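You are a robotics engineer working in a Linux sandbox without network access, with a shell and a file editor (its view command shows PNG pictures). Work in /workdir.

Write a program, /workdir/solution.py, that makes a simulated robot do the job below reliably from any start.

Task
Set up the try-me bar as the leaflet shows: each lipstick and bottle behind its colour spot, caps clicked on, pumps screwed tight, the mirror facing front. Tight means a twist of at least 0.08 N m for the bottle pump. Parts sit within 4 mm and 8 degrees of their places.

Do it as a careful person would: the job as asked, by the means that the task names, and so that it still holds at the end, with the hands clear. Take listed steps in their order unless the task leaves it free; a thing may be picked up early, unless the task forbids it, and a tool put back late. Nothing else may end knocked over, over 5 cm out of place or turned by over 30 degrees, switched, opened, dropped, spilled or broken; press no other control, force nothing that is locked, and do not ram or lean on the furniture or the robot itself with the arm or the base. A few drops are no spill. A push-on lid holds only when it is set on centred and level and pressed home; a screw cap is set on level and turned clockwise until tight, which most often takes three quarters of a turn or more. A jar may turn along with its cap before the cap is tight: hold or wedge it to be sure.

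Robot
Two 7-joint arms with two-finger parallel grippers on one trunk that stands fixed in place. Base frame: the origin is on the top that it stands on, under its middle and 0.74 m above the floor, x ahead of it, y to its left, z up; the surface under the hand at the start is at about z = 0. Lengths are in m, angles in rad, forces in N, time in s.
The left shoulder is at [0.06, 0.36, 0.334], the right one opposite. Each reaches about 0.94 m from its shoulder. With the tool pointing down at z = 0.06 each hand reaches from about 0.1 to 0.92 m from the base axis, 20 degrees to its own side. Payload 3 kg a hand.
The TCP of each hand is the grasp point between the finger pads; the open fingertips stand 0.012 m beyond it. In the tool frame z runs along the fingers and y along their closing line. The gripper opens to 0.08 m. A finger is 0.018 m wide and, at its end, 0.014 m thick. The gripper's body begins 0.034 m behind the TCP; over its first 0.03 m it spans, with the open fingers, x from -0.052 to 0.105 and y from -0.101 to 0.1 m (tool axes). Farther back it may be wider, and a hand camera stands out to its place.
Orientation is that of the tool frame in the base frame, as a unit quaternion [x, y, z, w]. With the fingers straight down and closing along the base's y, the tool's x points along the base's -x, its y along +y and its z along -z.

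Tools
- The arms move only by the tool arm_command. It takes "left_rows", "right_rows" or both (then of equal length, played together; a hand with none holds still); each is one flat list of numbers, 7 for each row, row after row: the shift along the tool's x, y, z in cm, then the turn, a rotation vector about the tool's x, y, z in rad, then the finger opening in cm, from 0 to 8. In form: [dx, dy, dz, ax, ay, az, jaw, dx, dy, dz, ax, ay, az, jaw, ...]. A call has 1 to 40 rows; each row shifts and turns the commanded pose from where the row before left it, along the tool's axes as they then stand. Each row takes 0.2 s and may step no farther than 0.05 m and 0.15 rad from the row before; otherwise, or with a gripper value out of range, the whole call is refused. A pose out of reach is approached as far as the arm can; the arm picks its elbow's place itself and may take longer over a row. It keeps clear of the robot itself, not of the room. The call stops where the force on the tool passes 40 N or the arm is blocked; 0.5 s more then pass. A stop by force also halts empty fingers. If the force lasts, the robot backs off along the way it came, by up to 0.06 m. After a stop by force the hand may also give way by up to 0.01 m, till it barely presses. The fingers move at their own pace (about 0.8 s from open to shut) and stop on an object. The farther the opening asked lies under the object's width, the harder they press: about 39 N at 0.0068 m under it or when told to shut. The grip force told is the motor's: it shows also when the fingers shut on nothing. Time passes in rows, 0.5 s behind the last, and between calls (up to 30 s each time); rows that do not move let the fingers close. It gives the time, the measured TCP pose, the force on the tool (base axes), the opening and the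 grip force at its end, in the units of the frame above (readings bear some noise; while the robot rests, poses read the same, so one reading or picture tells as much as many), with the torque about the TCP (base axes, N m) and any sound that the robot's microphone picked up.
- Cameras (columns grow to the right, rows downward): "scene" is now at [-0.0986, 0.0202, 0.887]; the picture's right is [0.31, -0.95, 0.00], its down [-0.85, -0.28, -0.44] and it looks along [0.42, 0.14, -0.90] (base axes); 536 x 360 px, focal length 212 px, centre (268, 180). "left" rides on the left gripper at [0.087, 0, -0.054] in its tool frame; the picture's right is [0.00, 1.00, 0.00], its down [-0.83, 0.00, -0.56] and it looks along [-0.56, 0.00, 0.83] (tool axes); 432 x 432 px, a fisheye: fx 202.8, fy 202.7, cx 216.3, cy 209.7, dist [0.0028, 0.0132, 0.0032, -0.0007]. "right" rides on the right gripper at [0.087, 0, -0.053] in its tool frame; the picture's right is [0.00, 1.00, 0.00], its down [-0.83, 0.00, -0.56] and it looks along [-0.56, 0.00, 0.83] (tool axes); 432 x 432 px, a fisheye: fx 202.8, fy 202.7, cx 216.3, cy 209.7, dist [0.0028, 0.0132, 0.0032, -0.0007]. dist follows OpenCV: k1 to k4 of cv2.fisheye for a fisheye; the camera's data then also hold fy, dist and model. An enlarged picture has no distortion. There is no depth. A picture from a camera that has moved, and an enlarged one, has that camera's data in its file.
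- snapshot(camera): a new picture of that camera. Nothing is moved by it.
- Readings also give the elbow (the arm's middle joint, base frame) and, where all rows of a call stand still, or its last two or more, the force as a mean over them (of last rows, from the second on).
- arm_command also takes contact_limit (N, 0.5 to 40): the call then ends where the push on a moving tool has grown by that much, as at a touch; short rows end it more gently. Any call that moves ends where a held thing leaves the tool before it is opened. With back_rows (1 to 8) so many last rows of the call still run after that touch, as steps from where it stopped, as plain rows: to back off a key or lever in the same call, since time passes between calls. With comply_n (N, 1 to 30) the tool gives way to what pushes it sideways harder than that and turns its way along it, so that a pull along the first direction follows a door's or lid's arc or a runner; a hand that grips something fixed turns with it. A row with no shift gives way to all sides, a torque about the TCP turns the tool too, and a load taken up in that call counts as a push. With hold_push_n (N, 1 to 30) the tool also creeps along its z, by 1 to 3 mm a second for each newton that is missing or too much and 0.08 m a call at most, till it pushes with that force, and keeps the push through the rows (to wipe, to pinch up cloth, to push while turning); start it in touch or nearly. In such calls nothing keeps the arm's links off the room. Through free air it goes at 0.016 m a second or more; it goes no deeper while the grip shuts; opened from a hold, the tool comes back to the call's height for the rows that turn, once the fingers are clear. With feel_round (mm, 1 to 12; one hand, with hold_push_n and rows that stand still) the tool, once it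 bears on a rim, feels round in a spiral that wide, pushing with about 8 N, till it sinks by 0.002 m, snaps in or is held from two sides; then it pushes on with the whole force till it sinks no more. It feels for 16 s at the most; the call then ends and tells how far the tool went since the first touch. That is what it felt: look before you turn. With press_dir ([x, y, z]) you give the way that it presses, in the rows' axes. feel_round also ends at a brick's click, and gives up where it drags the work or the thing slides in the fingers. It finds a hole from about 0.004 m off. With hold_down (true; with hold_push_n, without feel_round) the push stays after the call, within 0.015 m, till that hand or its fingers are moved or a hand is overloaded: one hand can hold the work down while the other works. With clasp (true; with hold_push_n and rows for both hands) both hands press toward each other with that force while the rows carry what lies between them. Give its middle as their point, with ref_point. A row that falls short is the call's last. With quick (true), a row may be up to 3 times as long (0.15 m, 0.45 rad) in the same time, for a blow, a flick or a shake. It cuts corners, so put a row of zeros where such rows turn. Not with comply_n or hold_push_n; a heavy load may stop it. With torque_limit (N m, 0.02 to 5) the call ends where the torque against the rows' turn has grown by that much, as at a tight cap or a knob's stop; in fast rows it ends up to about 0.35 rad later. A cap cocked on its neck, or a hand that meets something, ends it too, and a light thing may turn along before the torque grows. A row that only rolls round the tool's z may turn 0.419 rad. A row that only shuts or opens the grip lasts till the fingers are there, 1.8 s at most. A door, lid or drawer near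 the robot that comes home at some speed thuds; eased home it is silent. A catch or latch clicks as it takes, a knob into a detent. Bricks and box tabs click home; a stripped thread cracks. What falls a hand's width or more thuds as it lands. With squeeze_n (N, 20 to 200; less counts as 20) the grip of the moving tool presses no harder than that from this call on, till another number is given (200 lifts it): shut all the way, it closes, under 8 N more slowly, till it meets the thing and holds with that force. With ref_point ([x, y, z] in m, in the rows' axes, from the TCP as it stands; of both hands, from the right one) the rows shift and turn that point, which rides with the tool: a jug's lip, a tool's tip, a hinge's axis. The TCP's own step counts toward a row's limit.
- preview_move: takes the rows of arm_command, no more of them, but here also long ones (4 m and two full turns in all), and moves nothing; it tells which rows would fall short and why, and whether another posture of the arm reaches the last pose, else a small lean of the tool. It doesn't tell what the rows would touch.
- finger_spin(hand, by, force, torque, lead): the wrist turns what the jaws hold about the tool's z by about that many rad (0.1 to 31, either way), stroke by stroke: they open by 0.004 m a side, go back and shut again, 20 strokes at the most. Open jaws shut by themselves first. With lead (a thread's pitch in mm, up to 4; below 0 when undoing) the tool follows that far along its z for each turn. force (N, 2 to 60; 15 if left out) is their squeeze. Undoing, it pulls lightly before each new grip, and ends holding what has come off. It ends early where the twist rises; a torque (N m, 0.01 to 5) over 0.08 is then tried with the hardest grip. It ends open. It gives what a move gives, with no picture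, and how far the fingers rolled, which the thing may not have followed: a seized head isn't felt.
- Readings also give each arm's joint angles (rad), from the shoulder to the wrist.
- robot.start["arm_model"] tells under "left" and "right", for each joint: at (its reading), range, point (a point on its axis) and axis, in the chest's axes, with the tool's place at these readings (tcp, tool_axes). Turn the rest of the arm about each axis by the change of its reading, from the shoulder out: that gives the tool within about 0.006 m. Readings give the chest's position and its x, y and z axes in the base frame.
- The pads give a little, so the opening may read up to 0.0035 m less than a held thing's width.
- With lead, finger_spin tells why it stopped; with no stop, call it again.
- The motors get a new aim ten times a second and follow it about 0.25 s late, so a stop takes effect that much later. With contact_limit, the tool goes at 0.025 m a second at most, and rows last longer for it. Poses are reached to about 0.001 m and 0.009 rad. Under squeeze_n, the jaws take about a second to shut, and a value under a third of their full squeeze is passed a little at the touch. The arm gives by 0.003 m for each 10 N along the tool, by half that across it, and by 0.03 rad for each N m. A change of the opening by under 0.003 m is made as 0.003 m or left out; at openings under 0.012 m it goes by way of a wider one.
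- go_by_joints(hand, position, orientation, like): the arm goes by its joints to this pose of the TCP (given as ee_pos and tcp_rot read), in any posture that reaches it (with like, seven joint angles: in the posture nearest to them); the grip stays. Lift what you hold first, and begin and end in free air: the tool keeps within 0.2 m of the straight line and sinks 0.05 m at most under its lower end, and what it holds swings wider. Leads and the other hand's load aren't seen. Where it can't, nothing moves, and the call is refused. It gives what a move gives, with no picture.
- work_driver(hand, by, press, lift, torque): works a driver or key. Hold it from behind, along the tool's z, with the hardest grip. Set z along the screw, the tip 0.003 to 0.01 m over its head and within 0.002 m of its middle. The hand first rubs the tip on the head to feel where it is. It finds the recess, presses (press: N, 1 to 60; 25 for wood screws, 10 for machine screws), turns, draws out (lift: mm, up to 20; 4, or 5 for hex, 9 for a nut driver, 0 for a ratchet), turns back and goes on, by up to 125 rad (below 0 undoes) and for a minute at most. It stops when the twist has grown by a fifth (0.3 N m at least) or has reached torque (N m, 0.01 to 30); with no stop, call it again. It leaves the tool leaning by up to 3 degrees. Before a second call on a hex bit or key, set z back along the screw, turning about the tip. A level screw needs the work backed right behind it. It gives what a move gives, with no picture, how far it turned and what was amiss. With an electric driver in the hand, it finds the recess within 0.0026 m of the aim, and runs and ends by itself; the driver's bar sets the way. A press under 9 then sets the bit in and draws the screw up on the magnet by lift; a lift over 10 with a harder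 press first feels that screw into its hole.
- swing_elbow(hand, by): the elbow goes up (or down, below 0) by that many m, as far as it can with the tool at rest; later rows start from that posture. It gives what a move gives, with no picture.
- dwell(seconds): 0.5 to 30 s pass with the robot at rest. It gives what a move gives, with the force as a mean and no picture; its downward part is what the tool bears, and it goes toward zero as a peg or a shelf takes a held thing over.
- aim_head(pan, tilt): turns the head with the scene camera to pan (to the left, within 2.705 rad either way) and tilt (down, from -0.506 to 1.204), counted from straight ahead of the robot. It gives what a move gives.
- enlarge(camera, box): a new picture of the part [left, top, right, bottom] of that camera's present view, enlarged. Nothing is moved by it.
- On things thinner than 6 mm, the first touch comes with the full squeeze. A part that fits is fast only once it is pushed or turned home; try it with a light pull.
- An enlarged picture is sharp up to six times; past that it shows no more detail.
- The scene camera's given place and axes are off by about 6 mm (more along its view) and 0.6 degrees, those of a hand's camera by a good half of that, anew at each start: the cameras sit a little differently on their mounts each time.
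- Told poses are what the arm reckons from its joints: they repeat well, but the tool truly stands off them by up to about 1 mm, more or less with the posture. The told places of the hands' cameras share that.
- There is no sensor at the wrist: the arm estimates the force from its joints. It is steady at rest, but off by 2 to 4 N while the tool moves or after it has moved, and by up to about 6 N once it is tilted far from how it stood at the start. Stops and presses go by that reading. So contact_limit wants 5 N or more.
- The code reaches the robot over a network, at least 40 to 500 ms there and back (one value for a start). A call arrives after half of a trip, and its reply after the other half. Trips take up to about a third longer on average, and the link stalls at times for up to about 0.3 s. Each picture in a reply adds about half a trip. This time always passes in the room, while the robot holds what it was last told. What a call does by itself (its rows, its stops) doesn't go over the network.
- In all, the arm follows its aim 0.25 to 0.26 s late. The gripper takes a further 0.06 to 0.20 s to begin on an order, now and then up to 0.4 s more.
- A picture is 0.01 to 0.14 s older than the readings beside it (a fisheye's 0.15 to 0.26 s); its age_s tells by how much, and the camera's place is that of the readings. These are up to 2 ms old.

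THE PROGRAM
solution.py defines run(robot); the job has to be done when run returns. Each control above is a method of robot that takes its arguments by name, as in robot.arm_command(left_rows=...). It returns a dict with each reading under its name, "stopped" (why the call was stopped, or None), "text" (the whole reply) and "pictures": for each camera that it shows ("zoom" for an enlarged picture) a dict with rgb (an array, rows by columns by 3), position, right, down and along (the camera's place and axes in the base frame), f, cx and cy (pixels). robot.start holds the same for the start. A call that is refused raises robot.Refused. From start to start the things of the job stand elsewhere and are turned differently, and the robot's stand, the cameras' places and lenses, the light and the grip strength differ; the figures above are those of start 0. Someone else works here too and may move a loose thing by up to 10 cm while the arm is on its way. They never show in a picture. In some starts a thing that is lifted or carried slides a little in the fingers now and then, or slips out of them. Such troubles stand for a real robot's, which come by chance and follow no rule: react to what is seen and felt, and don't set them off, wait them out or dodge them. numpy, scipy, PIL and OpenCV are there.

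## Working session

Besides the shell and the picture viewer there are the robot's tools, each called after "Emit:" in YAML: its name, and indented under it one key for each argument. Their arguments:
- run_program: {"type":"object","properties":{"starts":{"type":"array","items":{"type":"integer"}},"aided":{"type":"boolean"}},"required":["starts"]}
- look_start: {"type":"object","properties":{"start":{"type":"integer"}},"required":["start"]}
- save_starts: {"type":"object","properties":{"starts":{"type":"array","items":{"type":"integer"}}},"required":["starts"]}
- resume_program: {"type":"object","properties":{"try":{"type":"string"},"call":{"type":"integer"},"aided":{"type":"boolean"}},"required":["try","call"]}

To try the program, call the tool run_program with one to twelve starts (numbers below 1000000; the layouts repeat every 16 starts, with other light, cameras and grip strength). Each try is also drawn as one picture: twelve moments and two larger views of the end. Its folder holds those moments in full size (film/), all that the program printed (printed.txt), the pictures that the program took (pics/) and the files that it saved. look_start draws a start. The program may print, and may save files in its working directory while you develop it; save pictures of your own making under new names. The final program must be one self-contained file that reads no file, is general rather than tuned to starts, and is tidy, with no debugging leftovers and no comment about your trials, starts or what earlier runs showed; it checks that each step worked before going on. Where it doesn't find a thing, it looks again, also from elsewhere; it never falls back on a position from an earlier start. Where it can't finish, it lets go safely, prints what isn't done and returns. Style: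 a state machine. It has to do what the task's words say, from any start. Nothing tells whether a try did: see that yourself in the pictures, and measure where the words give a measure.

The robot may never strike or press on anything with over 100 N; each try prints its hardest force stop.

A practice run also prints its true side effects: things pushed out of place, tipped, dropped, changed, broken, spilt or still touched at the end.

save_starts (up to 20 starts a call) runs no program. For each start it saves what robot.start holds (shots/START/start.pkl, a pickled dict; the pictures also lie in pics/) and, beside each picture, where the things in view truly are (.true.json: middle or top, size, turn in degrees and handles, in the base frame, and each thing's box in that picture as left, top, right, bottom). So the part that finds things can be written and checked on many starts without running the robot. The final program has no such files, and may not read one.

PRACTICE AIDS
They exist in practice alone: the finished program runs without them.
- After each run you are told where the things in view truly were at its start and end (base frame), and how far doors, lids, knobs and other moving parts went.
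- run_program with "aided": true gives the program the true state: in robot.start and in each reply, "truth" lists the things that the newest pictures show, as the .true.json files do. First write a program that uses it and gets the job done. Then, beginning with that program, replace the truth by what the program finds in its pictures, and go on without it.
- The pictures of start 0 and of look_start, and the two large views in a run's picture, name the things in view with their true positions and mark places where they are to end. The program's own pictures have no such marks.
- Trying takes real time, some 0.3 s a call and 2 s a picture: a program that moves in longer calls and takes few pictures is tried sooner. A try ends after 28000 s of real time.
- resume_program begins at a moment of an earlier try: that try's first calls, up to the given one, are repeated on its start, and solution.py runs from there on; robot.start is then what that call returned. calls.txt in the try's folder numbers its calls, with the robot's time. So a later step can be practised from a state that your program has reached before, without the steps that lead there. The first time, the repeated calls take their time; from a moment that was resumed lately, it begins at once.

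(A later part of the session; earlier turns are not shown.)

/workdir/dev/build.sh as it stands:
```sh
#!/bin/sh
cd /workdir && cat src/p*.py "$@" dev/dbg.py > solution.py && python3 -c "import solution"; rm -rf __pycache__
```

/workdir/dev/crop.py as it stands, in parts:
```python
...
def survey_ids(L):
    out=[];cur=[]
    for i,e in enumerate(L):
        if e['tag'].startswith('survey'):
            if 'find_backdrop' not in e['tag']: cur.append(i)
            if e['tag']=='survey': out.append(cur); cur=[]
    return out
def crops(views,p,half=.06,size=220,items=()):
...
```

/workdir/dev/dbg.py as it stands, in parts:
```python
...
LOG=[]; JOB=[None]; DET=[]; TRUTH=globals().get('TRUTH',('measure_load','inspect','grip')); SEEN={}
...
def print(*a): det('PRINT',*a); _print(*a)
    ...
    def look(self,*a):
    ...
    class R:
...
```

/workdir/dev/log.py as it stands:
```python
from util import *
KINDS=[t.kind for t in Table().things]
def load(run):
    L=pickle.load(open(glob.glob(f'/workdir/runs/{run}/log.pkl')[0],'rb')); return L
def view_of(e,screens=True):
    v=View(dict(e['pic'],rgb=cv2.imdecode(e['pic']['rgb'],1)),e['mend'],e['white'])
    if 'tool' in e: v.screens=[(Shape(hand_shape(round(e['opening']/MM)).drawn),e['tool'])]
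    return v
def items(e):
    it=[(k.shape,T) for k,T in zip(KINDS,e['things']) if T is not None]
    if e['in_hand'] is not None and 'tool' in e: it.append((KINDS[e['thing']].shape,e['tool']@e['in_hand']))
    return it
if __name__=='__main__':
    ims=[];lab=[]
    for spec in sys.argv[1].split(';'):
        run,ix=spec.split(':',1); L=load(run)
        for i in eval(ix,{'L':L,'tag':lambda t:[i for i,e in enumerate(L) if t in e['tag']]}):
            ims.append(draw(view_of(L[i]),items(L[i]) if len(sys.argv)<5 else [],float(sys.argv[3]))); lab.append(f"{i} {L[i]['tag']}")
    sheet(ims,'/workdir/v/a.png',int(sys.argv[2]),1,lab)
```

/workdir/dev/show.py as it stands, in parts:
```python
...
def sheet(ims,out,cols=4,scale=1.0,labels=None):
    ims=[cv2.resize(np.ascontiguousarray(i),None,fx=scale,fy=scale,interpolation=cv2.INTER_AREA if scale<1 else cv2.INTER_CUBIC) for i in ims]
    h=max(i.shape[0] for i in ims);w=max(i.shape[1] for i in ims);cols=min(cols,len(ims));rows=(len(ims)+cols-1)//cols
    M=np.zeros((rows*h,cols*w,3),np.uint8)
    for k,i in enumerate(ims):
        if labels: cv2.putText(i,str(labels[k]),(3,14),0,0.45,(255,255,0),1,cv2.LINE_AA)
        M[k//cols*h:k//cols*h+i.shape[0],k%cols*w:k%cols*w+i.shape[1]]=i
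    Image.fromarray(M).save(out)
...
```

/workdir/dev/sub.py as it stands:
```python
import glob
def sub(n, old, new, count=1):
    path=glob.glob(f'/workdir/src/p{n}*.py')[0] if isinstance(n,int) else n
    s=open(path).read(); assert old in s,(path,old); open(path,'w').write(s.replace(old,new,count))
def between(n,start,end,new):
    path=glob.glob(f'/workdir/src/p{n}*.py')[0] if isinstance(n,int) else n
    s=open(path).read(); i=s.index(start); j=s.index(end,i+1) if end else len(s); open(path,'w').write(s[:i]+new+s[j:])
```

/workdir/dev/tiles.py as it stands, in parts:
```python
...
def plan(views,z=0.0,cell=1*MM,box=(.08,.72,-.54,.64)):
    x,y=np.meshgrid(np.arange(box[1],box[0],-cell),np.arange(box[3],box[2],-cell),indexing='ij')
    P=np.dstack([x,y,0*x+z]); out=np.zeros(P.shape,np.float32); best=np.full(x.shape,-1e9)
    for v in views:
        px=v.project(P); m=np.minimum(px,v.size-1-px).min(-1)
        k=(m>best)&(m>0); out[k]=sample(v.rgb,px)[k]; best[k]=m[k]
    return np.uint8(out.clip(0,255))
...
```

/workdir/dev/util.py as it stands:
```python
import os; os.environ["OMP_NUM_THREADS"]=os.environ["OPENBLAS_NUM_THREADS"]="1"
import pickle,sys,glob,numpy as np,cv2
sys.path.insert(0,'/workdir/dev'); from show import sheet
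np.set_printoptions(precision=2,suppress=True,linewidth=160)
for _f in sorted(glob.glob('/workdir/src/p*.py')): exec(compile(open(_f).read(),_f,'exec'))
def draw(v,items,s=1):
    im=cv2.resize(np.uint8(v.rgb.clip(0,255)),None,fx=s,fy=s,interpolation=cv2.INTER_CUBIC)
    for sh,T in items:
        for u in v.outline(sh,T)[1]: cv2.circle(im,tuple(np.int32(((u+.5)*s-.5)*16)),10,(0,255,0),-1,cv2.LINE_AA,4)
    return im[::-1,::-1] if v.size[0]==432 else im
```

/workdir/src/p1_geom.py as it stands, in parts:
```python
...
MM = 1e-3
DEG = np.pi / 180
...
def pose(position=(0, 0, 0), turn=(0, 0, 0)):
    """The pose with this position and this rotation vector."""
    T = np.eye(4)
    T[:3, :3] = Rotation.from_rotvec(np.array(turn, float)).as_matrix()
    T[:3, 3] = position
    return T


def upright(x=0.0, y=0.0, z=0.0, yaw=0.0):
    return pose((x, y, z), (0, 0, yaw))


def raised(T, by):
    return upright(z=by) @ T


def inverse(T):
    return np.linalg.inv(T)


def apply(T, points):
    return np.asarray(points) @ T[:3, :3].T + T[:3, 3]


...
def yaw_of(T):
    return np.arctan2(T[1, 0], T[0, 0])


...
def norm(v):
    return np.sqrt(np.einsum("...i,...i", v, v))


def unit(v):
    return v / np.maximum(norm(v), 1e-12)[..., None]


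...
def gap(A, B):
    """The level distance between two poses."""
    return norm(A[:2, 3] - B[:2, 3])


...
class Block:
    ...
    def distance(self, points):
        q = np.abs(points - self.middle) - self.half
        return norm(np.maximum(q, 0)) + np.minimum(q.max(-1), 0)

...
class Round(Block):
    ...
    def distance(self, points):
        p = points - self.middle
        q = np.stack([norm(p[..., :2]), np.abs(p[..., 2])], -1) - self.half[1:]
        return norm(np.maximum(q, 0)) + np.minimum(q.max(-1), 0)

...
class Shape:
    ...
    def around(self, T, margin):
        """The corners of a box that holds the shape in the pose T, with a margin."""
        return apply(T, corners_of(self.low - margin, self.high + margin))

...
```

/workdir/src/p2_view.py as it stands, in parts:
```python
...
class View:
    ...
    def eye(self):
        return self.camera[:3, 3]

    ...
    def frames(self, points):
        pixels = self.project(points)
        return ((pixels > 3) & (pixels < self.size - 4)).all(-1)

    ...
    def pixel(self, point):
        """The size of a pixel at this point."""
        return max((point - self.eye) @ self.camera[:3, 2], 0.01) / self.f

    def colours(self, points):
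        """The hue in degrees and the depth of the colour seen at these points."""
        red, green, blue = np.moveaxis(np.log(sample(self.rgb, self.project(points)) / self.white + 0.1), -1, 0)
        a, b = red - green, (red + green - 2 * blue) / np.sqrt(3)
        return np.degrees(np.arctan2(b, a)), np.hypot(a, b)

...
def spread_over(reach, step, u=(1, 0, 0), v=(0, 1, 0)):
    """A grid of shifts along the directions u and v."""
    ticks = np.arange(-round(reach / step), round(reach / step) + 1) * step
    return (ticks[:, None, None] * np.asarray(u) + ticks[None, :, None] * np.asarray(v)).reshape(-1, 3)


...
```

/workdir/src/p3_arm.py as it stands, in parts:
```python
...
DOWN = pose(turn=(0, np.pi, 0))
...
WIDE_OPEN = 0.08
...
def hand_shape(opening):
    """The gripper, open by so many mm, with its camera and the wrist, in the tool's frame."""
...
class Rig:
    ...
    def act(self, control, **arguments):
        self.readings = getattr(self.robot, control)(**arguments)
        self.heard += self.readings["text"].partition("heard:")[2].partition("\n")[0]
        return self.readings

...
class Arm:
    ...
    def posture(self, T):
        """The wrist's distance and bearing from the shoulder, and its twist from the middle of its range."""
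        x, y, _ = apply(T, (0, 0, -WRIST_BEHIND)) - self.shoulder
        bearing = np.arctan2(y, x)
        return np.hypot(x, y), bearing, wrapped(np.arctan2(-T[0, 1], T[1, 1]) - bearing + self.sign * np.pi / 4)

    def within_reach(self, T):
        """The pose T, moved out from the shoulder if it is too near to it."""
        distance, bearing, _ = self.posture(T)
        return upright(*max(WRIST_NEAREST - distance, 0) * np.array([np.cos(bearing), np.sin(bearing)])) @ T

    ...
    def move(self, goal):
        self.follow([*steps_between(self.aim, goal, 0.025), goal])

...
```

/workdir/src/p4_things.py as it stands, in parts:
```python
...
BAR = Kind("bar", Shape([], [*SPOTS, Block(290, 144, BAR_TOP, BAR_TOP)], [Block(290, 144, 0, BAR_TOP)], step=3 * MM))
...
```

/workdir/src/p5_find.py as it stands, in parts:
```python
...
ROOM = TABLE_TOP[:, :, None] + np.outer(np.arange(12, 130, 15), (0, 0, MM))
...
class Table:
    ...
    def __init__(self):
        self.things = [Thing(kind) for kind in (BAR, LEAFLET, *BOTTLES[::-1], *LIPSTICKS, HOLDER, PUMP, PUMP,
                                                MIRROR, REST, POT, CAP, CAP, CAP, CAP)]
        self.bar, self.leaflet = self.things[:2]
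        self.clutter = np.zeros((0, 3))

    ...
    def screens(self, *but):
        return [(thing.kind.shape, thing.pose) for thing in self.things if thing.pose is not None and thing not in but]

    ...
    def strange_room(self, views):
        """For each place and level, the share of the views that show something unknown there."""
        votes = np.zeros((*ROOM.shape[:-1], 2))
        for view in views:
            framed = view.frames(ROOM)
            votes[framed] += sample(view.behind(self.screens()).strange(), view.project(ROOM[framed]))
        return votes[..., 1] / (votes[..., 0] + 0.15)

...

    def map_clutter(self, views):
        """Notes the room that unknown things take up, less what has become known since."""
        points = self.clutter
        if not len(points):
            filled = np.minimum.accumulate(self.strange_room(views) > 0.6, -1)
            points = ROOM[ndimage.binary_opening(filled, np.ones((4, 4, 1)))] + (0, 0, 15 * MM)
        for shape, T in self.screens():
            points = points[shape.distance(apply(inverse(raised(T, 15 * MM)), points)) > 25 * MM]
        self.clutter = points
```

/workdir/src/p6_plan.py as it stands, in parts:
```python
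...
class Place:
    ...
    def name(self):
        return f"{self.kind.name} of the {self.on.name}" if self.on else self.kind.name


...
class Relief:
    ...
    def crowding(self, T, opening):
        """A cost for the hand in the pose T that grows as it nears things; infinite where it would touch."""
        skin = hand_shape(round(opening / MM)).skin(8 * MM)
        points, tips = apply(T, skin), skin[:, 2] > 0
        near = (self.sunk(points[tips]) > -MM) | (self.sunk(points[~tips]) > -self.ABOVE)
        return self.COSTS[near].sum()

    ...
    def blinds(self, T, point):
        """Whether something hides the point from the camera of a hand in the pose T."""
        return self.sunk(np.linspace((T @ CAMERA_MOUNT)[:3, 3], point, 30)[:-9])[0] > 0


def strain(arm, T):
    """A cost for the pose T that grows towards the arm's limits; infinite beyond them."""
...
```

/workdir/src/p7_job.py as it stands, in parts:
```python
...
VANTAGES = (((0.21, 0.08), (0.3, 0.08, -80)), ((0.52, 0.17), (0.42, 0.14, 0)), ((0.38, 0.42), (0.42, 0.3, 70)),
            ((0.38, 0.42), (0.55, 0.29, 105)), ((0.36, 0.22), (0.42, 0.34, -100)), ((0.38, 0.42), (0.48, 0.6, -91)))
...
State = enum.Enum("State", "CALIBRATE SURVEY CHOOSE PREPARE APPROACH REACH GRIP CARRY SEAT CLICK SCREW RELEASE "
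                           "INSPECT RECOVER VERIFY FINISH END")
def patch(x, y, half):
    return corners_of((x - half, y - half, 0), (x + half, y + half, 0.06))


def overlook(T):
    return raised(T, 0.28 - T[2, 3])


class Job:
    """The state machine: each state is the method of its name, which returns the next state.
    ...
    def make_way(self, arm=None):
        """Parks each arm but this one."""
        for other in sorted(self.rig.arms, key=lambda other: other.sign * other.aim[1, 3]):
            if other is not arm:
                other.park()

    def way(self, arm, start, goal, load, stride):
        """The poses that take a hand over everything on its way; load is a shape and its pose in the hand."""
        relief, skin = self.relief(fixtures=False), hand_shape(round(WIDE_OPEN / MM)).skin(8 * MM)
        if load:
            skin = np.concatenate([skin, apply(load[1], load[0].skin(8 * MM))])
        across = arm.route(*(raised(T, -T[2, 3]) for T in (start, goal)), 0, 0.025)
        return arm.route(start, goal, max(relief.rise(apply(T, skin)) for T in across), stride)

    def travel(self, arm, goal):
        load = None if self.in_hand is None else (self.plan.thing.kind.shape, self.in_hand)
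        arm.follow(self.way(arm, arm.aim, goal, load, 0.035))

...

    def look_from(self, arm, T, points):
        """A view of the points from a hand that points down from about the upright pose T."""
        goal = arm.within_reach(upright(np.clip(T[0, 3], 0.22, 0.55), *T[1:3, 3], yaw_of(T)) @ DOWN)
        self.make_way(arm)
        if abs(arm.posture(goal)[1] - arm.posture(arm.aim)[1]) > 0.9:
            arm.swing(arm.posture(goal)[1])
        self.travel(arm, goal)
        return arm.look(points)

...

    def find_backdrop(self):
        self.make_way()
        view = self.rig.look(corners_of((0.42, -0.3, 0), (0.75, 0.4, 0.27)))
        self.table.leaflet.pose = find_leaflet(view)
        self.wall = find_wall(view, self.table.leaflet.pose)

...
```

View /workdir/v/a.png

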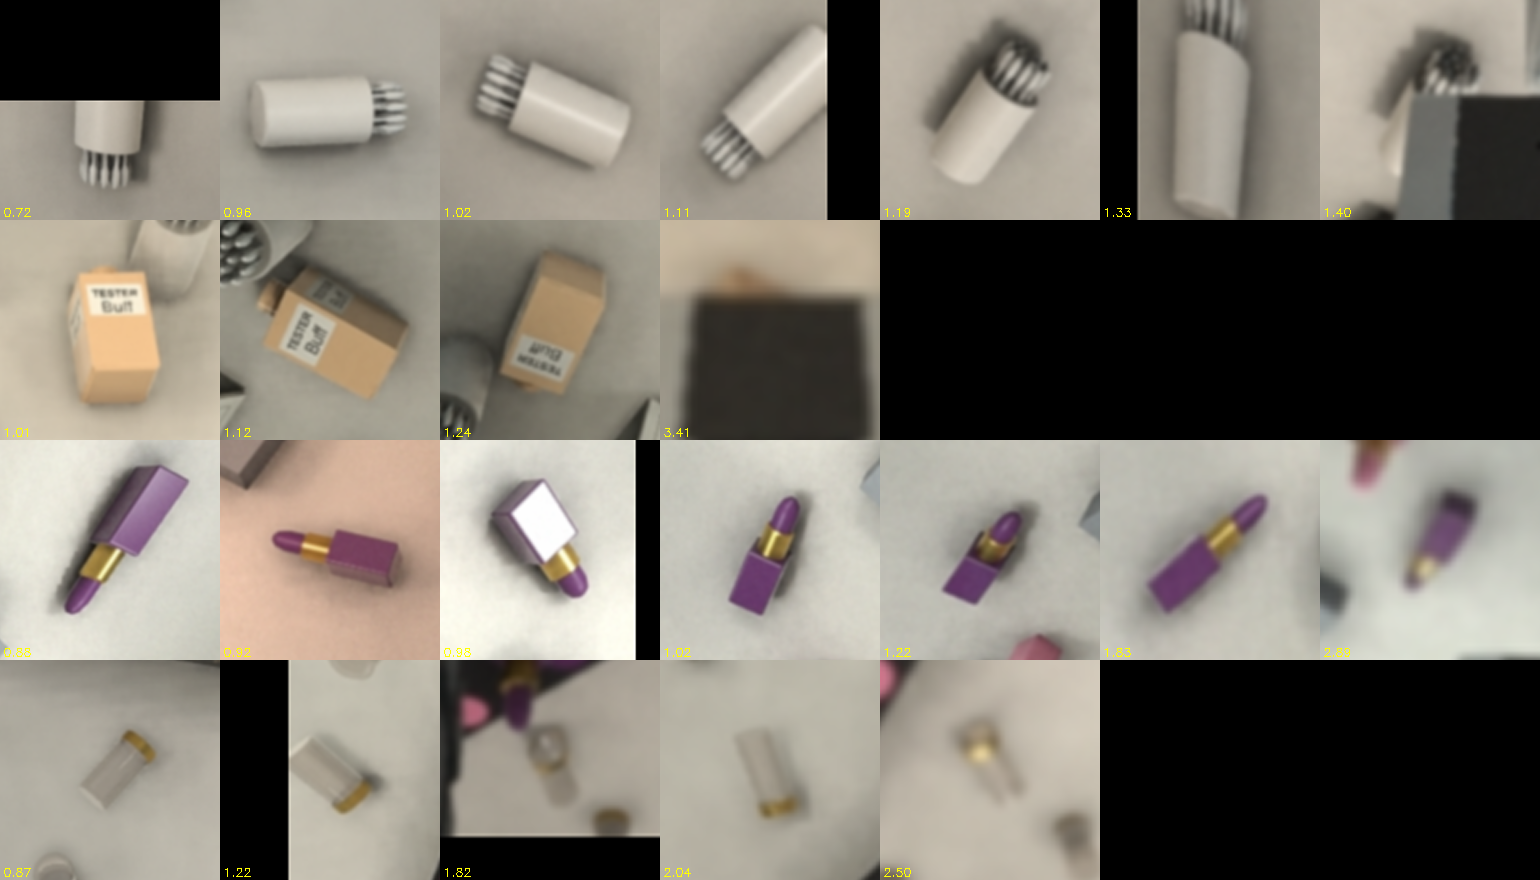

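```bash
cd /workdir/dev
cat > f3.py <<'E'
from crop import *
# colour of the caps' band in survey views
ims=[]
for run in ('021_start0','021_start3','021_start5','021_start6','021_start7','021_start9','021_start10','021_start11','021_start12','021_start13','021_start14','021_start15'):
    L=load(run); ids=survey_ids(L)[0]; e=L[ids[-1]+1]; views=[view_of(L[i]) for i in ids]
    out=[]
    for T in e['things'][-4:]:
        for v in views:
            p=apply(T,(0,0,3*MM)); p=p+0.0105*unit((v.eye-p)*(1,1,0))
            if v.frames(p) and v.pixel(p)<1.3*MM and unit(v.eye-p)[2]<.88: out.append(v.colours(p))
    out=np.array(out); print(run,len(out),np.percentile(out[:,0],[10,50,90]),np.percentile(out[:,1],[10,50,90]))
    ims+=crops(views,apply(e['things'][-1],(0,0,.02)),.04,140)[:2]
sheet(ims,'/workdir/v/a.png',12)
E
python3 f3.py; nproc; free -g | head -2
```

```text
021_start0 4 [70.91 72.65 74.26] [0.24 0.28 0.4 ]
021_start3 3 [73.47 73.63 73.79] [0.34 0.35 0.37]
021_start5 7 [-5.42 72.93 75.26] [0.14 0.27 0.34]
021_start6 4 [74.44 75.11 76.44] [0.46 0.5  0.51]
021_start7 6 [73.79 74.76 75.52] [0.31 0.38 0.51]
021_start9 6 [73.1  74.81 75.26] [0.3  0.39 0.49]
021_start10 4 [70.54 73.65 74.32] [0.31 0.39 0.47]
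021_start11 7 [71.04 72.91 74.57] [0.25 0.41 0.53]
021_start12 5 [-53.15  74.01  74.33] [0.15 0.37 0.52]
021_start13 7 [-4.71 74.99 76.01] [0.21 0.42 0.52]
021_start14 5 [73.3  73.55 74.32] [0.3  0.41 0.46]
021_start15 6 [71.51 72.73 73.97] [0.23 0.29 0.33]
2
               total        used        free      shared  buff/cache   available
Mem:               3           0           2           0           1           3
```

View /workdir/v/a.png

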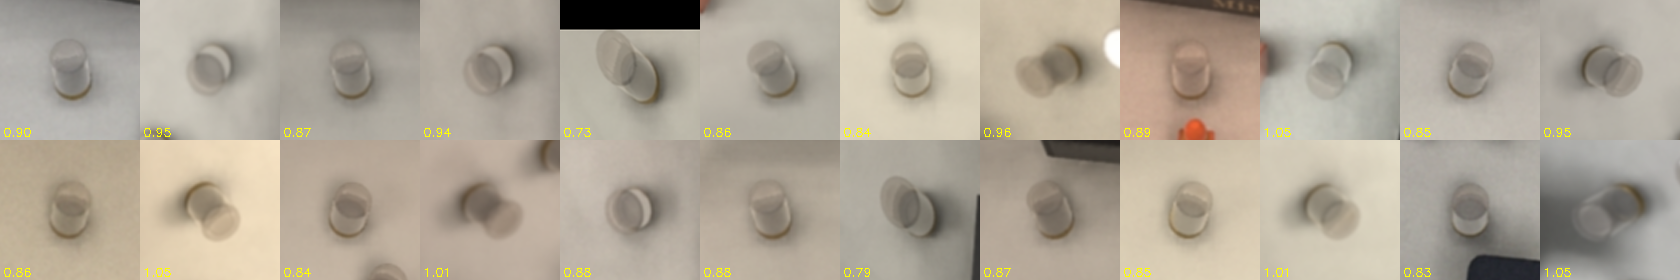

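```bash
cd /workdir/dev; cat > f4.py <<'E'
from log import *
for run,n in (('021_start5','pot'),('021_start6','buff'),('021_start7','plum')):
    L=load(run)
    ts=[t for e in L if 'truth' in e for t in e['truth'] if n in t['name'].lower() and t['tilt']>30]
    print(ts[0])
print(sorted({t['name'] for e in L if 'truth' in e for t in e['truth']}))
E
python3 f4.py
```

```text
{'name': 'swab pot', 'centre': [0.411, -0.203, 0.018], 'size': [0.036, 0.036, 0.078], 'yaw': -172.0, 'tilt': 90, 'foot_top_z': [-0.004, 0.04]}
{'name': 'buff tester bottle', 'centre': [0.527, -0.165, 0.018], 'size': [0.036, 0.036, 0.073], 'yaw': -173.0, 'tilt': 90, 'foot_top_z': [0.0, 0.036]}
{'name': 'plum tester lipstick', 'centre': [0.278, 0.234, 0.01], 'size': [0.02, 0.02, 0.07], 'yaw': -8.0, 'tilt': 90, 'foot_top_z': [0.0, 0.02]}
['bottle pump', 'broad security case', 'buff tester bottle', 'coral tester lipstick', 'lipstick cap', 'mirror rest', 'pecan tester bottle', 'petal tester lipstick', 'plum tester lipstick', 'pump holder', 'ruby tester lipstick', 'swab pot', 'tester mirror', 'try-me bar', 'try-me bar leaflet']
```

```bash
cd /workdir/dev; rm -rf old; mkdir old; cp ../src/*.py old/; cat > ed.py <<'E'
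from sub import *
between(5,'    def map_clutter',None,'''    def map_clutter(self, views):
        """Notes the room that bulky unknown things take up, less what has become known since."""
        if self.cluttered is None:
            self.cluttered = np.minimum.accumulate(self.strange_room(views) > 0.6, -1)
        filled = ndimage.binary_opening(self.cluttered, np.ones((4, 4, 1)))
        for shape, T in self.screens():
            filled[filled] = shape.distance(apply(inverse(T), ROOM[filled])) > 25 * MM
        bulky = ndimage.binary_opening(filled, np.ones((7, 7, 1)))
        self.cluttered = ndimage.binary_propagation(bulky, mask=filled)
        self.clutter = ROOM[self.cluttered] + (0, 0, 15 * MM)
''')
sub(5,"        self.clutter = np.zeros((0, 3))","        self.cluttered, self.clutter = None, np.zeros((0, 3))")
between(7,'    def look_from','    def find_backdrop','''    def look_from(self, arm, goal, points):
        self.make_way(arm)
        if abs(arm.posture(goal)[1] - arm.posture(arm.aim)[1]) > 0.9:
            arm.swing(arm.posture(goal)[1])
        self.travel(arm, goal)
        return arm.look(points)

    def bar_views(self, arm, vantages, height=0.0):
        """Views of the bar, and of the room over it up to this height."""
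        bar = self.table.bar.pose
        room = np.concatenate([BAR.shape.around(raised(bar, z), 15 * MM) for z in (0, height)])
        poses = [upright(bar[0, 3] + x, bar[1, 3] + y * arm.sign, z, yaw * DEG * arm.sign) for x, y, z, yaw in vantages]
        return [self.look_from(arm, vantage(arm, T), room) for T in poses]

    def hand_views(self):
        """Views of all the table from the hands, from other sides each time."""
        swing = upright(yaw=0.6 * np.sin(2 * self.surveys))
        self.surveys += 1
        for arm, ((u, v), (x, y, yaw)) in itertools.product(self.rig.arms, VANTAGES):
            T = upright(u, v * arm.sign) @ swing @ upright(x - u, (y - v) * arm.sign, 0.31, yaw * DEG * arm.sign)
            if strain(arm, upright(MM) @ arm.within_reach(T @ DOWN)) < np.inf:
                yield self.look_from(arm, vantage(arm, T), patch(u, v * arm.sign, 0.15))

    def views_round(self, point, half):
        """Close views of the patch round a point, from up to four sides."""
        relief = self.relief()
        ring = [upright(*point[:2], 0.21, yaw * DEG) @ upright(-0.05) @ DOWN for yaw in range(0, 360, 20)]
        ring = [T for T in ring if not relief.crowding(T, WIDE_OPEN) and not relief.blinds(T, point)]
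        arm, ring = max(((arm, [T for T in ring if strain(arm, T) < 2]) for arm in self.rig.arms),
                        key=lambda pair: len(pair[1]))
        ring.sort(key=lambda T: arm.posture(T)[2])
        return [self.look_from(arm, T, patch(*point[:2], half)) for T in ring[::max((len(ring) - 1) // 3, 2)]]

''')
sub(7,'''def overlook(T):''','''def vantage(arm, T):
    """A pose within easy reach in which the hand points down from about the upright pose T."""
    return arm.within_reach(upright(np.clip(T[0, 3], 0.22, 0.55), *T[1:3, 3], yaw_of(T)) @ DOWN)


def overlook(T):''')
sub(7,'''        relief, skin = self.relief(fixtures=False), hand_shape(round(WIDE_OPEN / MM)).skin(8 * MM)
        if load:
            skin = np.concatenate([skin, apply(load[1], load[0].skin(8 * MM))])
''','''        relief, parts = self.relief(fixtures=False), [(hand_shape(opening), np.eye(4)) for opening in (0, 80)]
        skin = np.concatenate([apply(T, shape.skin(8 * MM)) for shape, T in parts + ([load] if load else [])])
''')
E
python3 ed.py; cat > drop1.py <<'E'

# ---- dev harness: drop things on purpose and photograph them
import random as _random
TRUTH=()
_carry=Job.carry
def _truth(j):
    out=[]
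    for cam in ('scene','left','right'):
        for t in j.rig.robot.snapshot(camera=cam)['truth']:
            if not any(t['name']==u['name'] and norm(np.array(t['centre'])-u['centre'])<.004 for u in out): out.append(t)
    return out
def _drop(j):
    p=j.plan; arm=p.arm; R=j.__dict__.setdefault('rnd',_random.Random(int(j.table.bar.pose[0,3]*1e8)))
    kind=p.thing.kind; n=j.__dict__.setdefault('dropped',[]); w=kind.name.split()[-1]
    chance={'bottle':.4,'pump':.8,'pot':1,'mirror':1,'lipstick':.5,'cap':1}[w]
    if n.count(w)>={'bottle':1}.get(w,2) or R.random()>chance: return _carry(j)
    n.append(w); before=_truth(j)
    path=j.way(arm,arm.aim,raised(p.goal,p.place.entry+20*MM)@inverse(j.in_hand),(kind.shape,j.in_hand),0.035)
    k=min(R.randint(2,11)+(3 if w in('pump','mirror') else 0),len(path)-1); path=path[:k+2]
    rows=arm.rows(path); r=list(rows.values())[0]
    for i in range(k,len(path)): r[7*i+6]=min(p.width*100+1.2,8)
    j.rig.act('arm_command',**rows); arm.aim=arm.tool; arm.jaw=WIDE_OPEN; j.in_hand=None; j.plan=None
    arm.move(raised(arm.aim,max(.26-arm.aim[2,3],0))); j.rig.act('dwell',seconds=8)
    after=_truth(j); new=[t for t in after if t['name'].split()[-1] in('bottle','pump','pot','mirror','lipstick','cap') and any(t['name']==u['name'] for u in before) and not any(t['name']==u['name'] and norm(np.array(t['centre'])-u['centre'])<.004 for u in before)]
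    print('DROP',kind.name,'row',k,'of',len(path),[(t['name'][:5],t['centre'],t['tilt']) for t in new])
    j.focus=[t for t in new if t['name'].endswith(w) or t['tilt']>10]; j.dropthing=p.thing
    return State.SURVEY
Job.carry=_drop
_survey=Job.survey
def survey(j):
    _survey(j)
    for t in j.__dict__.pop('focus',[]):
        c=np.array(t['centre']); i=len(LOG); LOG[-1].setdefault('fallen',[]).append(t)
        if c[2]>0: j.views_round(c,.07 if 'mirror' not in t['name'] else .09)
        for e in LOG[i:]: e['target']=t
        th=j.dropthing
        if t['tilt']>8 or th.pose is None or gap(th.pose,pose(c))>.01:
            j.__dict__.setdefault('ghosts',[]).append(c*(1,1,0)+spread_over(max(t['size'])/2,.004)+(0,0,t['foot_top_z'][1]))
            if t['name'].endswith(th.kind.name.split()[-1]):
                j.__dict__.setdefault('gone',[]).append(th)
                next(p for p in j.places if p.kind is th.kind and not p.thing and p.setbacks<50 and (p.on is None or p.on.done)).setbacks=99
    for th in j.__dict__.get('gone',[]): th.pose=None
    j.table.clutter=np.concatenate([j.table.clutter,*j.__dict__.get('ghosts',[])])
    return State.CHOOSE
Job.survey=survey
Job.verify=lambda j:State.FINISH
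def _screw(j): j.plan.place.setbacks=99; j.plan.arm.move(raised(j.plan.arm.aim,.06)); return State.CHOOSE
Job.screw=_screw
E
./build.sh dev/drop1.py
```

```text
(no output)
```

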